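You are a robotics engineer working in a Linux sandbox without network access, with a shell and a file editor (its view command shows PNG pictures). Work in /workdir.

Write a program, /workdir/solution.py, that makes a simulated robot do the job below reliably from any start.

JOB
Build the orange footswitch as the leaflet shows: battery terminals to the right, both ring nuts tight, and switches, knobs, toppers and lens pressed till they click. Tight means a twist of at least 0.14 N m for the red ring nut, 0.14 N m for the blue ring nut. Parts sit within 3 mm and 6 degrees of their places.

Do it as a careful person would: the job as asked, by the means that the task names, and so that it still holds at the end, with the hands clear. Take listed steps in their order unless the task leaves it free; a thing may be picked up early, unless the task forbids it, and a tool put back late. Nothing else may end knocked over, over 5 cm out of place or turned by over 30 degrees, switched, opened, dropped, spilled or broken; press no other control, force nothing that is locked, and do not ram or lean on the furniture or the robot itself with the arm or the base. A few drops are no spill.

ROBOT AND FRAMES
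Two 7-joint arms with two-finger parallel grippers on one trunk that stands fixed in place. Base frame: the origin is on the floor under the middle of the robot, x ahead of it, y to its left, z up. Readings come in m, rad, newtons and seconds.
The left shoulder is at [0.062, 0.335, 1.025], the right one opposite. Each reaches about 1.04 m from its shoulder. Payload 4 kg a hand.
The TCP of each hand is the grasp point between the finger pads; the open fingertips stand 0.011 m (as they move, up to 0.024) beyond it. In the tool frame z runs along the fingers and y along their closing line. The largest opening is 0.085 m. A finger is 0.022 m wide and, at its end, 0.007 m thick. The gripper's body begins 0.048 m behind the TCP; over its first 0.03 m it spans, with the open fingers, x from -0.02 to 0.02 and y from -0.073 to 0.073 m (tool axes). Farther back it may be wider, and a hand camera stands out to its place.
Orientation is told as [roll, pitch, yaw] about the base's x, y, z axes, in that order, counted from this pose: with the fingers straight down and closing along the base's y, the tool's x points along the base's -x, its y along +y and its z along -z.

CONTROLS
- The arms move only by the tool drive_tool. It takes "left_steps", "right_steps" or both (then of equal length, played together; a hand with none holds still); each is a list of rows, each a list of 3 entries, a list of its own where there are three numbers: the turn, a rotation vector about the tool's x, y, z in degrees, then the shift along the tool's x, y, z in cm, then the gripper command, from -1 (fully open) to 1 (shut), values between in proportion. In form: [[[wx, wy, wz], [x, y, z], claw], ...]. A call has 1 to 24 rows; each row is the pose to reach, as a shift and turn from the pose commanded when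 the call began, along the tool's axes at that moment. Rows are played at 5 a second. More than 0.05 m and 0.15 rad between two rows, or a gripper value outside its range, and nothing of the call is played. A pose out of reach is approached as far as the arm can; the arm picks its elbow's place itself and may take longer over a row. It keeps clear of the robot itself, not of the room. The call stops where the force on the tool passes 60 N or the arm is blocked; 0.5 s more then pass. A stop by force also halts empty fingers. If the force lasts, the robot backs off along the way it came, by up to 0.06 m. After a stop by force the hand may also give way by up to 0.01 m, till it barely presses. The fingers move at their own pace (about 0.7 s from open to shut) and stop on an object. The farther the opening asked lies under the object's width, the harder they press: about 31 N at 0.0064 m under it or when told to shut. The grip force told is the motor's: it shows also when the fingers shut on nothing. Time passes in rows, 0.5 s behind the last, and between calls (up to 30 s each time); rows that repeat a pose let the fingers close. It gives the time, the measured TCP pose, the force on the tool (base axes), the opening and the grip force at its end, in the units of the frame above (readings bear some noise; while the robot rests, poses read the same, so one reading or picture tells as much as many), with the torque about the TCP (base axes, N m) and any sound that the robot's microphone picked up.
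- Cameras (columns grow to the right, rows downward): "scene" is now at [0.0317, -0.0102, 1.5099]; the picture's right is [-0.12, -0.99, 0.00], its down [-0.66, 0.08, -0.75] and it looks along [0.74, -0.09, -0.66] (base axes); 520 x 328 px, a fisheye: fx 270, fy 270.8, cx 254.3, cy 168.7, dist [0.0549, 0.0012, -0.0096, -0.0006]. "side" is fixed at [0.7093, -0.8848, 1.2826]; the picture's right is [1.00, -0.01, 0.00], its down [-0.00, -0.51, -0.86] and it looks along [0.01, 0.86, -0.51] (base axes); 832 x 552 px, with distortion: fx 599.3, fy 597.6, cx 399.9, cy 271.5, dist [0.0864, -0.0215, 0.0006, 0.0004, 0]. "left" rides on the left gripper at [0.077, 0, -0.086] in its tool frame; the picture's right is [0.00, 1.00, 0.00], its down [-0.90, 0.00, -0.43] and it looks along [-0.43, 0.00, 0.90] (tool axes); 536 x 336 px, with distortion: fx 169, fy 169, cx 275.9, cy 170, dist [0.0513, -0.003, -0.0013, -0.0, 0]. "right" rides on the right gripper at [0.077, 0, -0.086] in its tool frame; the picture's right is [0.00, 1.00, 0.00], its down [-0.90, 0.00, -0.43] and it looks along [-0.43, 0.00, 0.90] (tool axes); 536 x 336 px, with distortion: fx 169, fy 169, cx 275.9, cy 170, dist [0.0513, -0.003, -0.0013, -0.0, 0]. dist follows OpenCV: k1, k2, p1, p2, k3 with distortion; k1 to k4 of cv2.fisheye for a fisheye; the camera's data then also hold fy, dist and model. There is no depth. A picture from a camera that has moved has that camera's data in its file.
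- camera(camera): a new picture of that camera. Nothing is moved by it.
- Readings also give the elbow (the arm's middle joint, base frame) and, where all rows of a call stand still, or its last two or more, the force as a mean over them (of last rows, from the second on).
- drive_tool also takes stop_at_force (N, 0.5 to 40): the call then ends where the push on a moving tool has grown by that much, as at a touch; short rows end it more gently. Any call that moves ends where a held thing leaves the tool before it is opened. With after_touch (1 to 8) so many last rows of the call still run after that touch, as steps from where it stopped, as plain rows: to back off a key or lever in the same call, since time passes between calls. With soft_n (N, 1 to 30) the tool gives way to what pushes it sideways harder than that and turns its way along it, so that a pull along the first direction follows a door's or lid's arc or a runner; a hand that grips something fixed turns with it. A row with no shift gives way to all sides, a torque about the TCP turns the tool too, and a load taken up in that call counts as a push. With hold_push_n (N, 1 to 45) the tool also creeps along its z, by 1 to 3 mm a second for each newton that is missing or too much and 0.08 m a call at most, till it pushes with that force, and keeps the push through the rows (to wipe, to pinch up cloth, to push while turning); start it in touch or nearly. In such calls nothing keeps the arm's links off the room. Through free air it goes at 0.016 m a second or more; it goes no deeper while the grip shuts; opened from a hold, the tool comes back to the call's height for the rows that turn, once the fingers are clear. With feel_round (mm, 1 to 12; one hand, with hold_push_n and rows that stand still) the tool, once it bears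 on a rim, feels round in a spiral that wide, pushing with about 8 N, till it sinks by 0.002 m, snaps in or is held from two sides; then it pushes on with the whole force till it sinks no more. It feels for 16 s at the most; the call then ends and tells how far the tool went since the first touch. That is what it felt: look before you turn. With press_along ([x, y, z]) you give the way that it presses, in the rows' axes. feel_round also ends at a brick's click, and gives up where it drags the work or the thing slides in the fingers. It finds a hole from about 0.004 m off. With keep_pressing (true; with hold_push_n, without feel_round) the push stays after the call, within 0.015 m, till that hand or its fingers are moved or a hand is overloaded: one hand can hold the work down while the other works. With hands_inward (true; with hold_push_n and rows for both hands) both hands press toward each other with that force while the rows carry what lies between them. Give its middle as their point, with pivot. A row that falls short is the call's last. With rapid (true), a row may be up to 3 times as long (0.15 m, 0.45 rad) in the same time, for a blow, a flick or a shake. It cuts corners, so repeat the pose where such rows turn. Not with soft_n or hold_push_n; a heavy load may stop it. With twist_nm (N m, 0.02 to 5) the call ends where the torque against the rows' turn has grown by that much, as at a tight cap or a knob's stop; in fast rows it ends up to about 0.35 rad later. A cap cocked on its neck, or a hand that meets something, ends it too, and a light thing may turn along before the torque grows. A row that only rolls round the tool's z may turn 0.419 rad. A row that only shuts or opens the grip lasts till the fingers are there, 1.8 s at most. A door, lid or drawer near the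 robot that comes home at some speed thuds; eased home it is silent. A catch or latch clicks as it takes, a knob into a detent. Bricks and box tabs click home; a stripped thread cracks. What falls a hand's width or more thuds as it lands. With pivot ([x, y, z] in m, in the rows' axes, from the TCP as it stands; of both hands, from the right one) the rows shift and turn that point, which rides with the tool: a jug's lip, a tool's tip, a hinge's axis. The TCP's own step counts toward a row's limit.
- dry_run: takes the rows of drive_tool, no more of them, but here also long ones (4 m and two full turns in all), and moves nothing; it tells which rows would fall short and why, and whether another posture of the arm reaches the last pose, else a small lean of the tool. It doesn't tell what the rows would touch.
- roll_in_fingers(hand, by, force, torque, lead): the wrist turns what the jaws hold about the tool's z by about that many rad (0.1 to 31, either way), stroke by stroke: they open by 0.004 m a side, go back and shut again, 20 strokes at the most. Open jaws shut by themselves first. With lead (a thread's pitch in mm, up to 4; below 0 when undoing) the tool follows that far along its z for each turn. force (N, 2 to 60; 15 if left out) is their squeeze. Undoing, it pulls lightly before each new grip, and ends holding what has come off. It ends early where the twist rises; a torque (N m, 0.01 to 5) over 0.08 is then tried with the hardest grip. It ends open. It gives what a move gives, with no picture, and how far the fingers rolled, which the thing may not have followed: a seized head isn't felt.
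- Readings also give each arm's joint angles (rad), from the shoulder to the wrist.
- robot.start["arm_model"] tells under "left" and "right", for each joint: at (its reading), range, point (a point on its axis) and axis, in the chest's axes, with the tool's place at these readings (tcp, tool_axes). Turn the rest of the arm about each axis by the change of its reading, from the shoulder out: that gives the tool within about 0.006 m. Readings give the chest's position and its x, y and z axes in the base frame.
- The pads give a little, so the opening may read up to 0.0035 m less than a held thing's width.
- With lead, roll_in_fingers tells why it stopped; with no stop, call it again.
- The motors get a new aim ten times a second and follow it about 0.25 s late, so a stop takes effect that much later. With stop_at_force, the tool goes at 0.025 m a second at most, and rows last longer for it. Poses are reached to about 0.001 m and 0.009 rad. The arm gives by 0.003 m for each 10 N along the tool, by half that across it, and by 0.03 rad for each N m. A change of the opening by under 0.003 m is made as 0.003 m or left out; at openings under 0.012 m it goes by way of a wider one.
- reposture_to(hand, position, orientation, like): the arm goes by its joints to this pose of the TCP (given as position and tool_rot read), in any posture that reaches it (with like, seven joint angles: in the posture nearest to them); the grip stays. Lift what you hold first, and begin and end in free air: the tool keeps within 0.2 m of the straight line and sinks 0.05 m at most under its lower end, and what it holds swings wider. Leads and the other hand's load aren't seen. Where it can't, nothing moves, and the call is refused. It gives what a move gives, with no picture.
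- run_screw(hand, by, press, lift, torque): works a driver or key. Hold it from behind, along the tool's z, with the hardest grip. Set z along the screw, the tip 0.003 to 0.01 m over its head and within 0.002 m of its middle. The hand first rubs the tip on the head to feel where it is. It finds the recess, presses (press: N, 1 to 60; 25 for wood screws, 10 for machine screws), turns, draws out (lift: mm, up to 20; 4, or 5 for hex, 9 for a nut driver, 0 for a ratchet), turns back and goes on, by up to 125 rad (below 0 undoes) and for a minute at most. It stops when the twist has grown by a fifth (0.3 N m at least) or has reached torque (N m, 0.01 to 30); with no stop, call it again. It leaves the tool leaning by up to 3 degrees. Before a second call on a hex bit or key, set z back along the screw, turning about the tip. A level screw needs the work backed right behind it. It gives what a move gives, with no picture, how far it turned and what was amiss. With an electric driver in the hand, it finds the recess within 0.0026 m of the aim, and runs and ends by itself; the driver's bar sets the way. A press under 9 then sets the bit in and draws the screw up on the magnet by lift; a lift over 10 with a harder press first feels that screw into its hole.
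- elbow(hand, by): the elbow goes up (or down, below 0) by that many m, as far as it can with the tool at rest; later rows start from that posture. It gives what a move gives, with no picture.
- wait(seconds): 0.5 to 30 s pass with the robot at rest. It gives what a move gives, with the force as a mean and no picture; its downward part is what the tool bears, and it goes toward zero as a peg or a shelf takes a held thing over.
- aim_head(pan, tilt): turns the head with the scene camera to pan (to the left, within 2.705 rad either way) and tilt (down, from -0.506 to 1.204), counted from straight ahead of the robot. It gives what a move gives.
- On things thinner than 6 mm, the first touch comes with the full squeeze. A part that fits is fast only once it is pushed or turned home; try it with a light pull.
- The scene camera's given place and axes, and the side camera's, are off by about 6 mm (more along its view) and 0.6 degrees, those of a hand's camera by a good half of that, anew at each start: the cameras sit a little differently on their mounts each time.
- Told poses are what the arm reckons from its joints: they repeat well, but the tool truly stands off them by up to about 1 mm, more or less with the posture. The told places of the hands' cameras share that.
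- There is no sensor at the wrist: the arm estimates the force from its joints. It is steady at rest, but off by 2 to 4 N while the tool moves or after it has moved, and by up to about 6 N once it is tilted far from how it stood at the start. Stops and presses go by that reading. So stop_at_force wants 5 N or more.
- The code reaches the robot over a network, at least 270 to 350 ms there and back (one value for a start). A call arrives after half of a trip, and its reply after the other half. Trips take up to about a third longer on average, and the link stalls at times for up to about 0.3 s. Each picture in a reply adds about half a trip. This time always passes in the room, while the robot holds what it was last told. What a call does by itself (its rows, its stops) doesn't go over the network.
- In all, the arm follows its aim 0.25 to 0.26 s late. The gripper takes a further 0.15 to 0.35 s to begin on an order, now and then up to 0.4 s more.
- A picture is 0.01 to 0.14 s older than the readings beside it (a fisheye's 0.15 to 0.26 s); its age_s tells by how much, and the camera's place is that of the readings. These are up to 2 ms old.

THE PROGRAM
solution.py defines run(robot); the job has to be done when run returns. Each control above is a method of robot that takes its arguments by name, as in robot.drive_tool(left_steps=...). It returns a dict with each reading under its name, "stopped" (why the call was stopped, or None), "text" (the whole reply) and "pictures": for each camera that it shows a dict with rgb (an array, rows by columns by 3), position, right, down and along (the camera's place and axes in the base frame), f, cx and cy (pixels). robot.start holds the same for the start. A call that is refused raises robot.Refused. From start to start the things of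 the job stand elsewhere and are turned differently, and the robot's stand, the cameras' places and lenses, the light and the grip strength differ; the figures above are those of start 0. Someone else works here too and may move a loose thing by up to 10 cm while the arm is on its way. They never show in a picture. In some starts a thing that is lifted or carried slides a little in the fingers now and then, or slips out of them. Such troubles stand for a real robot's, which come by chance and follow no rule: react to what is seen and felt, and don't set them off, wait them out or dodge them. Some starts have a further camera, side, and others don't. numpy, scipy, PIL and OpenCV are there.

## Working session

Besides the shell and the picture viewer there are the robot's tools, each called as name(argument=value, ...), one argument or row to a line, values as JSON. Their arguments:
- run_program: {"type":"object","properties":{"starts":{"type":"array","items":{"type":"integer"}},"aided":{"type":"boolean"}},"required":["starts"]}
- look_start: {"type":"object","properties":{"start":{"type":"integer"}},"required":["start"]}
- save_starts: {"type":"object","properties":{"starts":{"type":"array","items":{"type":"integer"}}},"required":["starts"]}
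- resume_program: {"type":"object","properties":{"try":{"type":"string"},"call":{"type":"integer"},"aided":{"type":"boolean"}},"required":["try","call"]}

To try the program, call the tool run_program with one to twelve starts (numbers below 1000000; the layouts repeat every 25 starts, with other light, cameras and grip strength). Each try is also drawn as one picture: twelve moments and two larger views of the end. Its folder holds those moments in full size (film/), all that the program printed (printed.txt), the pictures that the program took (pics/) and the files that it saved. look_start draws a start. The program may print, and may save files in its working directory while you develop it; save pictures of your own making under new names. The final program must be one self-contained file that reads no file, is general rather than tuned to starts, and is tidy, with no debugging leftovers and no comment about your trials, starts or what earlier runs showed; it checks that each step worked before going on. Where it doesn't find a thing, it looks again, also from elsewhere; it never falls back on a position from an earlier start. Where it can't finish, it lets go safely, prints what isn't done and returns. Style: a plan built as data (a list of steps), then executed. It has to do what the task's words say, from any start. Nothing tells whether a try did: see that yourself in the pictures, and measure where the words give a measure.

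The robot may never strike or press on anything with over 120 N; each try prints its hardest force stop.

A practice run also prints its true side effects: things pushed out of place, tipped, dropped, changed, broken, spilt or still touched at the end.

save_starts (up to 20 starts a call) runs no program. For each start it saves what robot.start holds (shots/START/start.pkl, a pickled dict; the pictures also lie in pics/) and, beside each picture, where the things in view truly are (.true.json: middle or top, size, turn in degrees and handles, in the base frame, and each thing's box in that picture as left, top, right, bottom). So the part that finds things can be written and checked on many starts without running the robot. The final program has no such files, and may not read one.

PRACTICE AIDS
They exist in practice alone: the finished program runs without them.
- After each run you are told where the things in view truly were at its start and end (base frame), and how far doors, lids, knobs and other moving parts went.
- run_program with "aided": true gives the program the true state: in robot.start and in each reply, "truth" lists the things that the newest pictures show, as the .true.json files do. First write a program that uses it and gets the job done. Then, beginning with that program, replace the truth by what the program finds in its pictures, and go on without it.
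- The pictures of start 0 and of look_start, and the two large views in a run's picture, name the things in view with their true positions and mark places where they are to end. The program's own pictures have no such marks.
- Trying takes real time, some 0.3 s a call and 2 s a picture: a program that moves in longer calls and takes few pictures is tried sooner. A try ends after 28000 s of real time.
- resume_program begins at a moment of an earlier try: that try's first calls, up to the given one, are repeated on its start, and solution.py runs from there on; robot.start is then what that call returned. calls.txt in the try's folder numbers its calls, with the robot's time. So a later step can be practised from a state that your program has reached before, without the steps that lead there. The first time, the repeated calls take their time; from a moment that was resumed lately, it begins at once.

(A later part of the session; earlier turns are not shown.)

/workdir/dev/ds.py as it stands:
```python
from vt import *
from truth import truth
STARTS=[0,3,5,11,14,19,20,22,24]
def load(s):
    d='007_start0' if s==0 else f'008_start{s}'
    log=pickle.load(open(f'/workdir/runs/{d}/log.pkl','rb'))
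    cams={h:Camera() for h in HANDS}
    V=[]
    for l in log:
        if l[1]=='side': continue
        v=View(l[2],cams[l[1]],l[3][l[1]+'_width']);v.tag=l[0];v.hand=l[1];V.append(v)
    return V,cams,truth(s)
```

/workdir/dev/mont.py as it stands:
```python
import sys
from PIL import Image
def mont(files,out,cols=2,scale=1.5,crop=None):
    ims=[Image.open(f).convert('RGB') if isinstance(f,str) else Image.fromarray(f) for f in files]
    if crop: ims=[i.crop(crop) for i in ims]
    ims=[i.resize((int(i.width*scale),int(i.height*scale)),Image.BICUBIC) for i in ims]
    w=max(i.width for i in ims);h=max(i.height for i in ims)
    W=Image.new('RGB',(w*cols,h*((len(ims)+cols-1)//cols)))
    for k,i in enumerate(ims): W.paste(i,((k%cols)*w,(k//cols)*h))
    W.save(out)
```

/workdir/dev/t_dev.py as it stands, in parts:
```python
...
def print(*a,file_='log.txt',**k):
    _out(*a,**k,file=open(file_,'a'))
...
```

```bash
cd /workdir/runs; grep -h -B3 -A2 "pop" 01*/replies.txt | cut -c1-260; echo; grep -h "heard" 0*/replies.txt | sed 's/.*heard/heard/' | sort | uniq -c; echo; head -40 010_start5/log.txt | cut -c1-170; tail -32 015_start5/log.txt | cut -c1-170; cd ../dev; cat truth.py; grep -n -i "knob" truth.txt | sed -n 16,18p
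```

```text
416  right_steps=2 |t 1156.9 [0.6957, -0.1696, 0.8561] [0.0, -0.002, -2.356] [-1.9, -0.2, -1.8] [0.01, -0.15, 0.01] 0.0215 26.5
417  right_steps=9 stop_at_force=7 |t 1159.3 [0.696, -0.1694, 0.8447] [0.004, 0.003, -2.356] [-0.3, 0.8, -0.1] [-0.03, -0.03, 0.02] 0.0215 27.0 stopped in row 7 (right hand): the force on the tool changed by as much as was asked; the commanded pose now lies on
418  right_steps=12 hold_push_n=35 press_along=[-0.003, -0.004, 1.0] |t 1162.5 [0.6975, -0.1687, 0.8366] [0.007, 0.016, -2.358] [-10.7, -2.3, 34.5] [0.12, 0.23, -0.09] 0.0215 27.1 heard: snap
419  right_steps=1 |t 1165.1 [0.6979, -0.1684, 0.8374] [0.007, 0.014, -2.358] [-1.0, 0.0, -0.7] [-0.02, 0.03, 0.0] 0.0335 0.0 heard: pop
420  right_steps=2 |t 1166.5 [0.6958, -0.1693, 0.8247] [0.0, 0.0, -2.358] [0.1, 1.1, 0.1] [-0.1, 0.1, 0.08] 0.0335 0.1
421  right_steps=7 |t 1168.9 [0.6923, -0.1729, 0.847] [0.0, 0.0, -2.358] [0.4, 0.8, -1.3] [-0.22, 0.1, -0.03] 0.0853 0.1

      1 heard: pop
      6 heard: snap
      1 heard: snap stopped in row 8 (left hand): it sank and bears again, or is held from two sides; the commanded pose is now the measured one
      1 heard: snap stopped in row 8 (right hand): it sank and bears again, or is held from two sides; the commanded pose is now the measured one

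  view 0 right (0.663,-0.080,0.892) 180/0/0
  view 1 right (0.692,-0.077,0.846) 90/0/0
  view 2 right (0.640,-0.105,0.846) 180/0/0
  view 3 right (0.692,-0.212,0.846) 270/0/0
  view 4 right (0.757,-0.302,0.876) 270/0/0
  view 5 right (0.617,-0.391,0.875) 270/0/0
  view 6 right (0.754,-0.481,0.875) 270/0/0
  view 7 right (0.637,-0.571,0.876) 270/0/0
calib right 0.8481624758220503 [ 0.6953 -0.1018  0.7585] -89.88173576508584
  view 8 left (0.640,-0.092,0.845) 270/0/0
  view 9 left (0.633,-0.100,0.846) 180/0/0
  view 10 left (0.692,0.003,0.845) 90/0/0
  view 11 left (0.732,0.100,0.875) 90/0/0
  view 12 left (0.617,0.183,0.875) 90/0/0
  view 13 left (0.757,0.272,0.875) 90/0/0
  view 14 left (0.636,0.363,0.875) 90/0/0
calib left 0.8116683725690891 [ 0.6961 -0.1003  0.7585] -90.04167249552287
[[0.605, 0.105]] ['cover'] [[0.99]]
[[0.681, 0.109], [0.786, 0.258]] ['battery', 'card'] [[0.35, 0.82], [0.75, 0.32]]
[[0.545, -0.245], [0.701, 0.301], [0.702, -0.268]] ['red switch', 'red ring nut', 'red topper'] [[0.78, 1.02, 0.62], [0.92, 0.67, 0.9], [0.94, 0.65, 0.83]]
[[0.582, -0.338], [0.605, 0.238], [0.712, -0.319]] ['blue switch', 'blue ring nut', 'blue topper'] [[0.55, 0.96, 0.63], [0.78, 0.66, 0.9], [0.91, 0.75, 0.89]]
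[[0.643, -0.432], [0.712, -0.138], [0.712, -0.064]] ['lens'] [[0.93, 0.19, 0.14]]
[[0.49, -0.133], [0.49, 0.054], [0.489, 0.093], [0.489, 0.244], [0.591, -0.333], [0.624, -0.69], [0.695, -0.076], [0.696, -0.122], [0.712, -0.305], [0.72, -0.412], [0.738
[[0.785, -0.373], [0.785, -0.293]] ['washer', 'washer'] [[0.96, 0.95], [0.96, 0.95]]
battery (0.7862,0.2546,0.7670) up [-0.  0.  1.] yaw -91
red switch (0.6994,0.2914,0.7687) up [ 1. -0.  0.] yaw -7
blue switch (0.6076,0.2365,0.7687) up [1. 0. 0.] yaw -136
card (0.6813,0.1094,0.7673) up [-0.  0.  1.] yaw -90
cover (0.6088,0.1053,0.7780) up [-0.  0.  1.] yaw -93
washer (0.7851,-0.3720,0.7675) up [-0.  0.  1.] yaw -0
washer (0.7856,-0.2918,0.7675) up [-0.  0.  1.] yaw -3
red ring nut (0.7024,-0.2698,0.7625) up [-0.  0.  1.] yaw 1
blue ring nut (0.7114,-0.3212,0.7625) up [-0.  0.  1.] yaw 4
knob (0.7398,-0.4616,0.7675) up [-0.  0.  1.] yaw 5
knob (0.8010,-0.4239,0.7675) up [-0.  0.  1.] yaw 4
knob (0.7210,-0.4138,0.7675) up [-0.  0.  1.] yaw 1
red topper (0.5501,-0.2414,0.7645) up [-0.  0.  1.] yaw 5
blue topper (0.5807,-0.3383,0.7645) up [-0.  0.  1.] yaw 2
lens (0.6428,-0.4316,0.7648) up [-0.  0.  1.] yaw 1
===== 0 battery call 40 clock 75.5
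in hand 0.96 0.95 [ 0.6  0.  -0.5] [-0.  -0.3  0. ] 21.5
   truth blue switch topper [-0.2 -1.2  1.5] tilt 0 0.3 yaw -172.0 14.9
plate [-2.7 -0.2  0. ] 0.68
above [-0.1 -0.  13.6] [-1.9 -0.2 -1.8] 4
  call 417 stopped in row 7 (right hand): TOUCH; the commanded pose now lies on the row's line, as fa
touch [-0.4  0.4  2.2] [-0.3  0.8 -0.1] 4
pressed [-1.2  2.2 -5.9] [-10.7  -2.3  34.5] 5
   TRUE {'name': 'blue switch topper', 'centre': [0.697, -0.168, 0.822], 'yaw': -168.0, 'tilt': 0, 'foot_top_z': [0.816, 0.828]}
mounted 0.82 0.92 [ 0.3 -0.9  0.5] [-0.9 -0.3 -0.2]
===== 14 lens call 422 clock 1168.9
examine lens 2 0.92 (0.6430,-0.4315,0.7648) up [-0.  0.  1.] yaw 0
plan cost 0.0 6.1
move right (0.643,-0.432,0.785) 120/0/0 (0.682,-0.101,0.828) 165/0/0 True
hover 0.83 (0.6430,-0.4315,0.7648) up [-0.  0.  1.] yaw 4 [0. 0. 0.]
in hand 0.84 0.83 [0.1 0.  0.5] [-0.  -0.1  0. ] 12.7
   truth yellow lens [ 0.2 -1.8  1. ] tilt 0 0.2 yaw 89.0 45.0
plate [2.  0.1 0. ] -0.11
above [-0.2 -0.7 14.1] [-0.6  1.1 -2.1] 5
  call 436 stopped in row 9 (right hand): TOUCH; the commanded pose now lies on the row's line, as fa
touch [-0.7  0.4  1. ] [-0.3  1.  -0.8] 5
pressed [-0.9  2.  -3.8] [-12.3  -2.7  34.9] 6
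   TRUE {'name': 'yellow lens', 'centre': [0.682, -0.101, 0.807], 'yaw': 91.0, 'tilt': 0, 'foot_top_z': [0.8, 0.813]}
mounted 0.73 0.8 [ 0.3  0.5 -0.8] [-0.5  1.   0.2]
  call 443 stopped in row 17 (right hand): TOUCH; the commanded pose now lies on the row's line, as f
probe right 0.6 0.02 tip 0.7573 level 0.7585 [-1.0, 0.2, 0.2] [-0.0005 -0.0006  0.0004]
  call 446 stopped in row 16 (right hand): TOUCH; the commanded pose now lies on the row's line, as f
probe right 0.74 0.04 tip 0.7574 level 0.7585 [-0.6, -1.0, 2.8] [-0.0005 -0.0006  0.0004]
  call 450 stopped in row 18 (left hand): TOUCH; the commanded pose now lies on the row's line, as fa
probe left 0.6 0.02 tip 0.7574 level 0.7585 [-2.0, 1.0, 0.6] [0.0001 0.0001 0.0002]
  call 453 stopped in row 19 (left hand): TOUCH; the commanded pose now lies on the row's line, as fa
probe left 0.74 0.04 tip 0.7575 level 0.7585 [-1.4, 1.3, 0.9] [0.0001 0.0001 0.0002]
===== end call 454
import json,glob,pickle,numpy as np
def truth(s):
    out=[]
    for c in ['side','scene','left','right']:
        try: t=json.load(open(f'/workdir/shots/{s}/pics/000_{c}.true.json'))
        except FileNotFoundError: continue
        for th in t['things']:
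            if not any(o['name']==th['name'] and o['centre']==th['centre'] for o in out): out.append(th)
    return sorted(out,key=lambda t:t['name'])
if __name__=='__main__':
  for s in range(25):
    d=pickle.load(open(f'/workdir/shots/{s}/start.pkl','rb'))
    print('---',s,list(d['pictures']),d['left_position'],d['right_position'],d['chest position'],d['chest axes'][0])
    for t in truth(s):
        print('   %-20s'%t['name'],t['centre'],t['size'],t['yaw'],t['tilt'],t['foot_top_z'], {k:v for k,v in t.items() if k not in ('name','centre','size','yaw','tilt','foot_top_z','box')} or '')
91:   fluted knob          [0.802, -0.422, 0.766] [0.019, 0.019, 0.018] 119.0 0 [0.757, 0.775] 
92:   fluted knob          [0.741, -0.46, 0.766] [0.019, 0.019, 0.018] -90.0 0 [0.757, 0.775] 
93:   fluted knob          [0.722, -0.412, 0.766] [0.019, 0.019, 0.018] 19.0 0 [0.757, 0.775] 
```

```bash
cd /workdir; python3 - <<'E'
import json,glob,pickle,numpy as np
for s in [0,5,7,1001,1005,1007,1010,2012,3022,5022]:
    fs=glob.glob(f'shots/{s}/**/*.true.json',recursive=True)
    T={}
    for f in fs:
        d=json.load(open(f)); d=d if isinstance(d,list) else d.get('things',d)
        for t in d: T[t['name']]=t
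    p=[v for k,v in T.items() if 'plate' in k]
    st=pickle.load(open(f'shots/{s}/start.pkl','rb'))
    print(s,p and p[0].get('centre'),np.round(st['chest position'],4),np.round(st['left_position'],2),np.round(st['right_position'],2))
E
cat dev/det1.py dev/vt.py dev/pl1.py
```

```text
0 [0.696, -0.1, 0.772] [ 1.0000e-04 -1.0000e-04  1.0248e+00] [0.45 0.09 1.05] [ 0.46 -0.29  1.1 ]
5 [0.696, -0.1, 0.772] [-1.0000e-04 -0.0000e+00  1.0248e+00] [0.37 0.05 1.06] [ 0.48 -0.36  1.02]
7 [0.696, -0.05, 0.772] [1.0000e-04 1.0000e-04 1.0247e+00] [0.44 0.12 1.04] [ 0.46 -0.29  1.03]
1001 [0.696, -0.1, 0.772] [ 0.0000e+00 -1.0000e-04  1.0247e+00] [0.52 0.14 1.03] [ 0.45 -0.3   1.04]
1005 [] [1.000e-04 0.000e+00 1.025e+00] [0.44 0.13 1.09] [ 0.26 -0.61  1.09]
1007 [0.696, -0.05, 0.772] [ 2.0000e-04 -0.0000e+00  1.0247e+00] [0.34 0.54 1.07] [ 0.49 -0.24  1.03]
from ds import *
import vt
def things():
    L=[Thing('green battery',BATTERY),Thing('circuit card',CARD),Thing('orange cover',COVER),Thing('yellow lens',LENS)]
    for c in BUSHINGS: L+=[Thing(c+' stomp switch',switch(c)),Thing(c+' ring nut',nut(c)),Thing(c+' switch topper',topper(c))]
    return L+[Thing('nylon washer',WASHER) for _ in range(2)]+[Thing('fluted knob',KNOB) for _ in range(3)]
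def setup(s):
    V,cams,T=load(s);Ps=[]
    for h in HANDS:
        vs=[v for v in V if v.tag=='plate' and v.hand==h];P=find_plate(vs[1])
        if P is None: V=[v for v in V if v.hand!=h];continue
        cams[h].mount,P,sh=calibrate(vs,P);Ps.append(P)
    P=Ps[0].copy();P[:3,3]=np.mean([p[:3,3] for p in Ps],0)
    return Scene(P,things()),V,T
def report(t,T):
    if t.pose is None: return f'{t.name}: MISSING',True
    size=np.array([t.kind.corners.min(0),t.kind.corners.max(0)]);c=apply(t.pose,size.mean(0))
    q=min([q for q in T if q['name']==t.name],key=lambda q:np.linalg.norm(c-q['centre']))
    e=(c-q['centre'])*1e3;tilt=angle(t.pose[:3,2],EZ)/DEG
    dy=wrap(heading(t.pose[:3,0])/DEG-q['yaw'],360/t.kind.spins) if t.kind.spins<24 and q['tilt']<45 else 0
    bad=np.linalg.norm(e)>2.5 or abs(tilt-q['tilt'])>4 or abs(dy)>3
    return f"{t.name}: e{e.round(1)} tilt {tilt:.0f}/{q['tilt']} dyaw {dy:.1f}",bad
if __name__=='__main__':
  vt.DEBUG='d' in sys.argv
  for s in [int(a) for a in sys.argv[1:] if a.isdigit()] or STARTS:
    sc,V,T=setup(s);t0=time.time()
    vs=[v for v in V if v.tag in('plate','survey')]
    sc.find_cloth(vs);sc.search(vs)
    print('---',s,round(time.time()-t0,1),'s')
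    for t in sc.things:
        r,bad=report(t,T)
        if bad or 'a' in sys.argv: print('  ',r)
    mont([tile(q,130,txt=t.name) for t in sc.things if t.pose is not None for q in sc.witness(t,t.pose[:3,3],vs)(t.pose)[:3]],'m0.png',9,1)
import pickle,numpy as np,glob,sys,time
for f in sorted(glob.glob('/workdir/dev/src/*.py')): exec(compile(open(f).read(),f,'exec'))
np.set_printoptions(precision=2,suppress=True,linewidth=200)
from mont import mont
def tile(s,size=200,reach=2,txt=None):
    w,zoom,labels=s.draw();lo=np.array([w[1].start,w[0].start]);hi=np.array([w[1].stop,w[0].stop])
    c=(lo+hi)/2;r=max(hi-lo)/2+3;lo=c-r;sc=size/(2*r)
    M=np.array([[sc,0,-lo[0]*sc],[0,sc,-lo[1]*sc]])
    rgb=s.view.rgb*np.where(s.free,1,0.6)[...,None].astype(np.float32)
    im=(np.clip(cv2.warpAffine(rgb,M,(size,size),flags=cv2.INTER_CUBIC),0,1)**0.8*255).astype(np.uint8)
    for p in s.kind.pieces:
        if p.colour in('busy','recess',None): cv2.polylines(im,[cv2.convexHull(((s.pixels(p.corners)-lo)*sc).astype(np.int32))],True,(0,255,255),1)
    for col,P,uv,n in s.borders():
        for q in uv: cv2.circle(im,tuple(np.round((q-lo)*sc).astype(int).tolist()),1,(0,255,0),-1)
    for q in s.match(reach)[0][:,3:5]: cv2.circle(im,tuple(np.round((q-lo)*sc).astype(int).tolist()),0,(255,0,255),-1)
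    if txt: cv2.putText(im,txt,(2,12),0,.4,(0,0,0),1)
    return im
def rect(v,o,a,b,ra,rb,sc=6,grid=10,gam=0.75):
    """picture on the plane o + a*s + b*t (mm ranges), b upward"""
    s=np.arange(ra[0],ra[1],1/sc);t=np.arange(rb[1],rb[0],-1/sc);S,T=np.meshgrid(s,t)
    uv=v.project(np.array(o)+(S[...,None]*np.array(a)+T[...,None]*np.array(b))*MM).astype(np.float32)
    im=(np.clip(cv2.remap(v.rgb,uv[...,0],uv[...,1],cv2.INTER_CUBIC),0,1)**gam*255).astype(np.uint8);g=im.copy()
    for k in range(int(np.ceil(ra[0]/grid))*grid,int(ra[1]),grid):
        x=int((k-ra[0])*sc);cv2.line(g,(x,0),(x,len(t)),(0,255,255),1);cv2.putText(im,str(k),(x+1,10),0,.35,(0,0,0),1);cv2.putText(g,str(k),(x+1,10),0,.35,(0,0,0),1)
    for k in range(int(np.ceil(rb[0]/grid))*grid,int(rb[1]),grid):
        y=int((rb[1]-k)*sc);cv2.line(g,(0,y),(len(s),y),(0,255,255),1);cv2.putText(im,str(k),(1,y-1),0,.35,(0,0,0),1);cv2.putText(g,str(k),(1,y-1),0,.35,(0,0,0),1)
    return cv2.addWeighted(im,.6,g,.4,0)
from ds import *
import vt
def fake_arms(py):
    rd={'chest position':[0,0,1.025]}
    for h in HANDS: rd.update({h+'_position':np.zeros(3),h+'_tool_rot':[0,0,0],h+'_width':.085,h+'_joint angles':[0]*7})
    A=[Arm(None,rd,h) for h in HANDS]
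    for a in A: a.plate=pose([.696,py,.757])
    return A
NAMES={'battery':'green battery','card':'circuit card','cover':'orange cover','washer':'nylon washer','knob':'fluted knob','lens':'yellow lens'}
def tname(p): return NAMES.get(p) or p.replace('switch','stomp switch').replace('topper','switch topper')
def scene_of(s,plan,rng):
    T=truth(s);py=[t for t in T if t['name']=='circuit card'][0]['centre'][1]-0.21
    sc=Scene(pose([.696,py,.757],turn(-np.pi/2*EZ)),[Thing(st.part,st.handling.kind) for st in plan]);used=[]
    for t in sc.things:
        q=[q for q in T if q['name']==tname(t.name) and not any(q is u for u in used)][0];used.append(q);k=t.kind
        yaw=q['yaw']*DEG
        if q['tilt']<45: R=turn(yaw*EZ)
        elif 'battery' in t.name: R=turn(yaw*EZ)@turn(np.pi/2*EX)
        elif q['tilt']>170: R=turn(np.pi*EX)
        else: R=turn((yaw+rng.integers(4)*np.pi/2)*EZ)@turn(np.pi/2*EY)
        c=np.array([k.corners.min(0),k.corners.max(0)]).mean(0);t.pose=pose(np.array(q['centre'])-R@c,R)
        if k.stand: sc.note_stand(t)
        else: t.pose=sc.ground.rest(k,t.pose)
    sc.cloth=sc.cloth.plus([box((600,830),(py*1e3+450,py*1e3+700),(0,810)),box((560,850),(py*1e3-750,py*1e3-445),(0,785))])
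    return sc,py
def desc(T): 
    e=Rotation.from_matrix(T[:3,:3]@FINGERS_DOWN).as_euler('ZYX',degrees=True).round().astype(int);return f'({T[0,3]:.2f},{T[1,3]:.2f}) {e[0]%360}/{e[1]}/{e[2]}'
if __name__=='__main__':
  plan=make_plan();print([len(s.handling.tools) for s in plan],len(gripper_points(20,30)))
  for s in [int(a) for a in sys.argv[1:] if a.isdigit()]:
    sc,py=scene_of(s,plan,np.random.default_rng(s));A=fake_arms(py);t0=time.time();out=[]
    for st,t in zip(plan,sc.things):
        goal=sc.plate@pose(np.array(st.place)*MM+t.kind.middle*EZ);o=[]
        for n in range(5):
            try: m=Planner(sc,A,t,st.handling).first_move(goal,st.entry*MM,[])
            except Setback as e: o.append('NO WAY');break
            o.append(f'{m.arm.hand[0]} {desc(m.pick)}>{desc(m.place)}' if 'v' in sys.argv else m.arm.hand[0])
            if m.final: break
            t.pose=m.place@inv(m.grip);t.pose[2,3]=sc.level-t.kind.lowest(t.pose[:3,:3])
        t.pose=goal;t.mounted=True
        if 'v' in sys.argv: print('  ',t.name,' | '.join(o))
        elif len(o)>1 or 'NO WAY' in o: out.append(t.name+':'+''.join(o))
    print(s,round(time.time()-t0),*out)Traceback (most recent call last):
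  File "<stdin>", line 9, in <module>
FileNotFoundError: [Errno 2] No such file or directory: 'shots/1010/start.pkl'
```

```bash
cd /workdir/runs; grep -h -B1 -A3 "hold_push" 015*/replies.txt 014*/replies.txt 013*/replies.txt | cut -c1-300 | sed 's/the force on the tool changed by as much as was asked/TOUCH/'; sed -n '418,421p' 015*/calls.txt | cut -c1-600; head -5 015*/calls.txt | cut -c1-300
```

```text
328  right_steps=11 stop_at_force=7 |t 985.4 [0.7045, -0.0738, 0.8313] [-0.002, 0.005, -1.567] [-1.2, 1.0, 1.9] [-0.21, -0.07, 0.07] 0.0185 26.4 stopped in row 11 (right hand): TOUCH; the commanded pose now lies on the row's line, as far along as the t
329  right_steps=12 hold_push_n=35 press_along=[-0.005, 0.002, 1.0] |t 988.7 [0.7048, -0.0726, 0.8241] [0.003, 0.008, -1.565] [-13.9, -2.8, 35.2] [-0.47, 0.23, 0.04] 0.0185 27.1 heard: snap
330  right_steps=1 |t 991.0 [0.7048, -0.0725, 0.824] [0.0, 0.007, -1.566] [-0.7, 1.4, 0.4] [-0.21, -0.07, 0.09] 0.0307 0.1
331  right_steps=2 |t 992.2 [0.7056, -0.0724, 0.8234] [0.001, 0.009, -1.574] [0.2, 2.9, 6.4] [-0.33, 0.2, 0.08] 0.0307 0.0
332  right_steps=7 |t 994.6 [0.7031, -0.08, 0.8308] [-0.002, 0.0, -1.574] [-0.3, 0.2, -2.0] [-0.13, -0.01, 0.04] 0.0848 0.1
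--
358  right_steps=11 stop_at_force=7 |t 1046.8 [0.7056, -0.1038, 0.8325] [0.0, 0.141, -1.309] [1.9, 0.0, -0.1] [0.06, 0.44, 0.1] 0.0187 26.5 stopped in row 11 (right hand): TOUCH; the commanded pose now lies on the row's line, as far along as the tool g
359  right_steps=12 hold_push_n=35 press_along=[-0.141, 0.0, 0.99] |t 1050.1 [0.7059, -0.1035, 0.8253] [0.003, 0.145, -1.307] [-14.0, -3.8, 34.6] [-0.44, 0.66, 0.12] 0.0187 26.5 heard: snap
360  right_steps=1 |t 1052.4 [0.7064, -0.1037, 0.8258] [0.0, 0.145, -1.307] [1.6, 1.7, -0.6] [-0.18, 0.08, 0.01] 0.0307 0.1
361  right_steps=2 |t 1053.7 [0.7065, -0.1036, 0.8257] [0.0, 0.148, -1.306] [1.3, 1.9, 6.4] [-0.23, 0.25, 0.13] 0.0312 0.1
362  right_steps=8 |t 1056.2 [0.7051, -0.1056, 0.8299] [-0.002, 0.003, -1.307] [0.2, 0.1, 0.3] [-0.11, 0.1, -0.1] 0.0853 0.1
--
377  right_steps=11 stop_at_force=7 |t 1083.5 [0.7034, -0.1282, 0.8419] [0.003, 0.01, -2.094] [-0.5, 0.7, 0.5] [-0.22, 0.09, 0.03] 0.0187 26.7 stopped in row 6 (right hand): TOUCH; the commanded pose now lies on the row's line, as far along as the tool
378  right_steps=12 hold_push_n=35 press_along=[-0.01, -0.003, 1.0] |t 1086.7 [0.7046, -0.1284, 0.824] [0.007, 0.014, -2.094] [-11.0, -3.7, 34.7] [-0.27, 0.42, -0.03] 0.0187 26.3 heard: snap
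379  right_steps=1 |t 1088.9 [0.7051, -0.1282, 0.8247] [0.005, 0.016, -2.094] [-0.3, 0.8, 0.5] [-0.26, 0.02, 0.03] 0.0312 0.0
380  right_steps=2 |t 1090.8 [0.7041, -0.1282, 0.8234] [0.003, 0.014, -2.096] [0.9, -0.1, 5.5] [0.05, 0.07, 0.05] 0.032 1.2
381  right_steps=7 |t 1093.1 [0.6997, -0.1317, 0.8319] [-0.012, -0.003, -2.096] [-1.0, 0.9, -1.4] [-0.24, 0.04, -0.07] 0.0853 0.0
--
398  right_steps=9 stop_at_force=7 |t 1122.9 [0.6966, -0.0345, 0.8448] [-0.007, 0.009, 2.883] [1.8, 2.0, 0.2] [-0.09, 0.0, -0.02] 0.022 26.2 stopped in row 9 (right hand): TOUCH; the commanded pose now lies on the row's line, as far along as the tool g
399  right_steps=12 hold_push_n=35 press_along=[-0.009, 0.007, 1.0] |t 1126.1 [0.6981, -0.034, 0.8336] [-0.007, 0.021, 2.883] [-7.9, -2.9, 35.0] [-0.23, 0.56, 0.04] 0.022 26.4 heard: snap
400  right_steps=1 |t 1128.5 [0.698, -0.034, 0.8335] [-0.005, 0.021, 2.883] [0.0, 1.6, -1.8] [-0.23, 0.09, -0.09] 0.034 0.1
401  right_steps=2 |t 1129.8 [0.6968, -0.0353, 0.8228] [-0.002, 0.014, 2.883] [0.0, 2.8, 2.5] [-0.26, 0.06, 0.03] 0.034 0.0
402  right_steps=7 |t 1132.2 [0.692, -0.0351, 0.8446] [0.005, -0.014, 2.879] [1.0, 0.1, 0.3] [0.05, 0.33, 0.09] 0.0848 0.1
--
417  right_steps=9 stop_at_force=7 |t 1159.3 [0.696, -0.1694, 0.8447] [0.004, 0.003, -2.356] [-0.3, 0.8, -0.1] [-0.03, -0.03, 0.02] 0.0215 27.0 stopped in row 7 (right hand): TOUCH; the commanded pose now lies on the row's line, as far along as the too
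418  right_steps=12 hold_push_n=35 press_along=[-0.003, -0.004, 1.0] |t 1162.5 [0.6975, -0.1687, 0.8366] [0.007, 0.016, -2.358] [-10.7, -2.3, 34.5] [0.12, 0.23, -0.09] 0.0215 27.1 heard: snap
419  right_steps=1 |t 1165.1 [0.6979, -0.1684, 0.8374] [0.007, 0.014, -2.358] [-1.0, 0.0, -0.7] [-0.02, 0.03, 0.0] 0.0335 0.0 heard: pop
420  right_steps=2 |t 1166.5 [0.6958, -0.1693, 0.8247] [0.0, 0.0, -2.358] [0.1, 1.1, 0.1] [-0.1, 0.1, 0.08] 0.0335 0.1
421  right_steps=7 |t 1168.9 [0.6923, -0.1729, 0.847] [0.0, 0.0, -2.358] [0.4, 0.8, -1.3] [-0.22, 0.1, -0.03] 0.0853 0.1
--
436  right_steps=9 stop_at_force=7 |t 1199.0 [0.6827, -0.1027, 0.8288] [0.0, 0.004, 2.88] [-0.3, 1.0, -0.8] [-0.14, 0.13, -0.06] 0.0127 26.9 stopped in row 9 (right hand): TOUCH; the commanded pose now lies on the row's line, as far along as the tool g
437  right_steps=12 hold_push_n=35 press_along=[-0.004, 0.0, 1.0] |t 1202.3 [0.6841, -0.1027, 0.824] [-0.009, 0.01, 2.88] [-12.3, -2.7, 34.9] [-0.37, 0.3, 0.04] 0.0127 26.8 heard: snap
438  right_steps=1 |t 1204.6 [0.6839, -0.1028, 0.8241] [-0.007, 0.01, 2.88] [-0.8, 0.1, -1.5] [-0.05, 0.05, 0.0] 0.0245 0.1
439  right_steps=2 |t 1205.8 [0.6844, -0.1024, 0.8237] [-0.005, 0.009, 2.88] [-2.4, 0.1, 11.3] [-0.23, 0.06, 0.05] 0.0253 1.4
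440  right_steps=18 |t 1210.4 [0.6702, -0.1091, 0.8214] [0.331, 0.08, -1.817] [0.6, 1.3, 0.2] [-0.2, 0.1, -0.01] 0.0853 0.0
--
151  right_steps=8 stop_at_force=7 |t 329.4 [0.6954, -0.1692, 0.8064] [0.0, -0.009, 3.138] [-0.3, -0.8, -0.4] [0.15, 0.08, 0.12] 0.0208 26.8 stopped in row 8 (right hand): TOUCH; the commanded pose now lies on the row's line, as far along as the tool g
152  right_steps=8 hold_push_n=35 feel_round=3 press_along=[0.009, 0.0, 1.0] |t 338.9 [0.6935, -0.1701, 0.8048] [-0.005, 0.016, -3.138] [1.4, -1.5, 1.0] [0.18, 0.33, -0.02] 0.0208 27.0 the right tool went since the first touch: [-0.0019, -0.0009, -0.0014] heard: snap stopped in row 8 (right hand): i
153  right_steps=1 |t 340.4 [0.6942, -0.1702, 0.8047] [-0.005, 0.016, -3.138] [-0.1, -1.3, 0.8] [0.14, 0.12, -0.06] 0.0333 0.0
154  right_steps=5 |t 342.4 [0.6935, -0.1714, 0.856] [-0.005, 0.018, -3.138] [1.1, 0.4, -1.3] [-0.06, 0.16, -0.15] 0.0333 0.1
155  right_steps=14 |t 346.2 [0.681, -0.5009, 0.8909] [-0.006, 0.0, -3.14] [0.0, -0.9, -0.1] [0.2, 0.18, -0.07] 0.0333 0.1
--
99  left_steps=7 stop_at_force=7 |t 208.4 [0.6964, -0.0295, 0.8083] [-0.002, 0.12, 1.567] [-0.6, 2.2, -0.5] [-0.22, -0.08, -0.04] 0.0208 26.8 stopped in row 7 (left hand): TOUCH; the commanded pose now lies on the row's line, as far along as the tool g
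100  left_steps=8 hold_push_n=35 feel_round=3 press_along=[-0.12, 0.002, 0.993] |t 218.1 [0.6945, -0.0292, 0.8068] [-0.032, 0.126, 1.568] [0.9, 0.2, -0.1] [-0.32, 0.18, -0.2] 0.0213 26.8 the left tool went since the first touch: [-0.0018, 0.0003, -0.0014] heard: snap stopped in row 8 (left hand): it
101  left_steps=1 |t 219.4 [0.6944, -0.0293, 0.8069] [-0.031, 0.124, 1.567] [-0.3, 1.6, -0.7] [-0.46, 0.12, -0.26] 0.0333 0.1
102  left_steps=5 |t 221.3 [0.6935, -0.029, 0.8579] [-0.033, 0.126, 1.568] [0.7, 1.3, -0.1] [-0.4, 0.14, -0.17] 0.0333 0.0
103  left_steps=9 |t 224.6 [0.6864, -0.0283, 0.8123] [-0.34, 0.089, 1.82] [0.2, 1.7, -0.1] [-0.42, 0.05, 0.04] 0.0848 0.1
418 1162.5 s drive_tool
419 1165.1 s drive_tool
420 1166.5 s drive_tool
421 1168.9 s drive_tool
1 2.2 s drive_tool
2 3.9 s drive_tool
3 9.3 s drive_tool
4 10.4 s drive_tool
5 12.3 s elbow
```

```bash
cd /workdir/runs; grep -A22 "===== 0" 011_start5/log.txt 012_start5/log.txt -h | cut -c1-170; cat ../dev/ds.py
```

```text
from vt import *
from truth import truth
STARTS=[0,3,5,11,14,19,20,22,24]
def load(s):
    d='007_start0' if s==0 else f'008_start{s}'
    log=pickle.load(open(f'/workdir/runs/{d}/log.pkl','rb'))
    cams={h:Camera() for h in HANDS}
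    V=[]
    for l in log:
        if l[1]=='side': continue
        v=View(l[2],cams[l[1]],l[3][l[1]+'_width']);v.tag=l[0];v.hand=l[1];V.append(v)
    return V,cams,truth(s)
```

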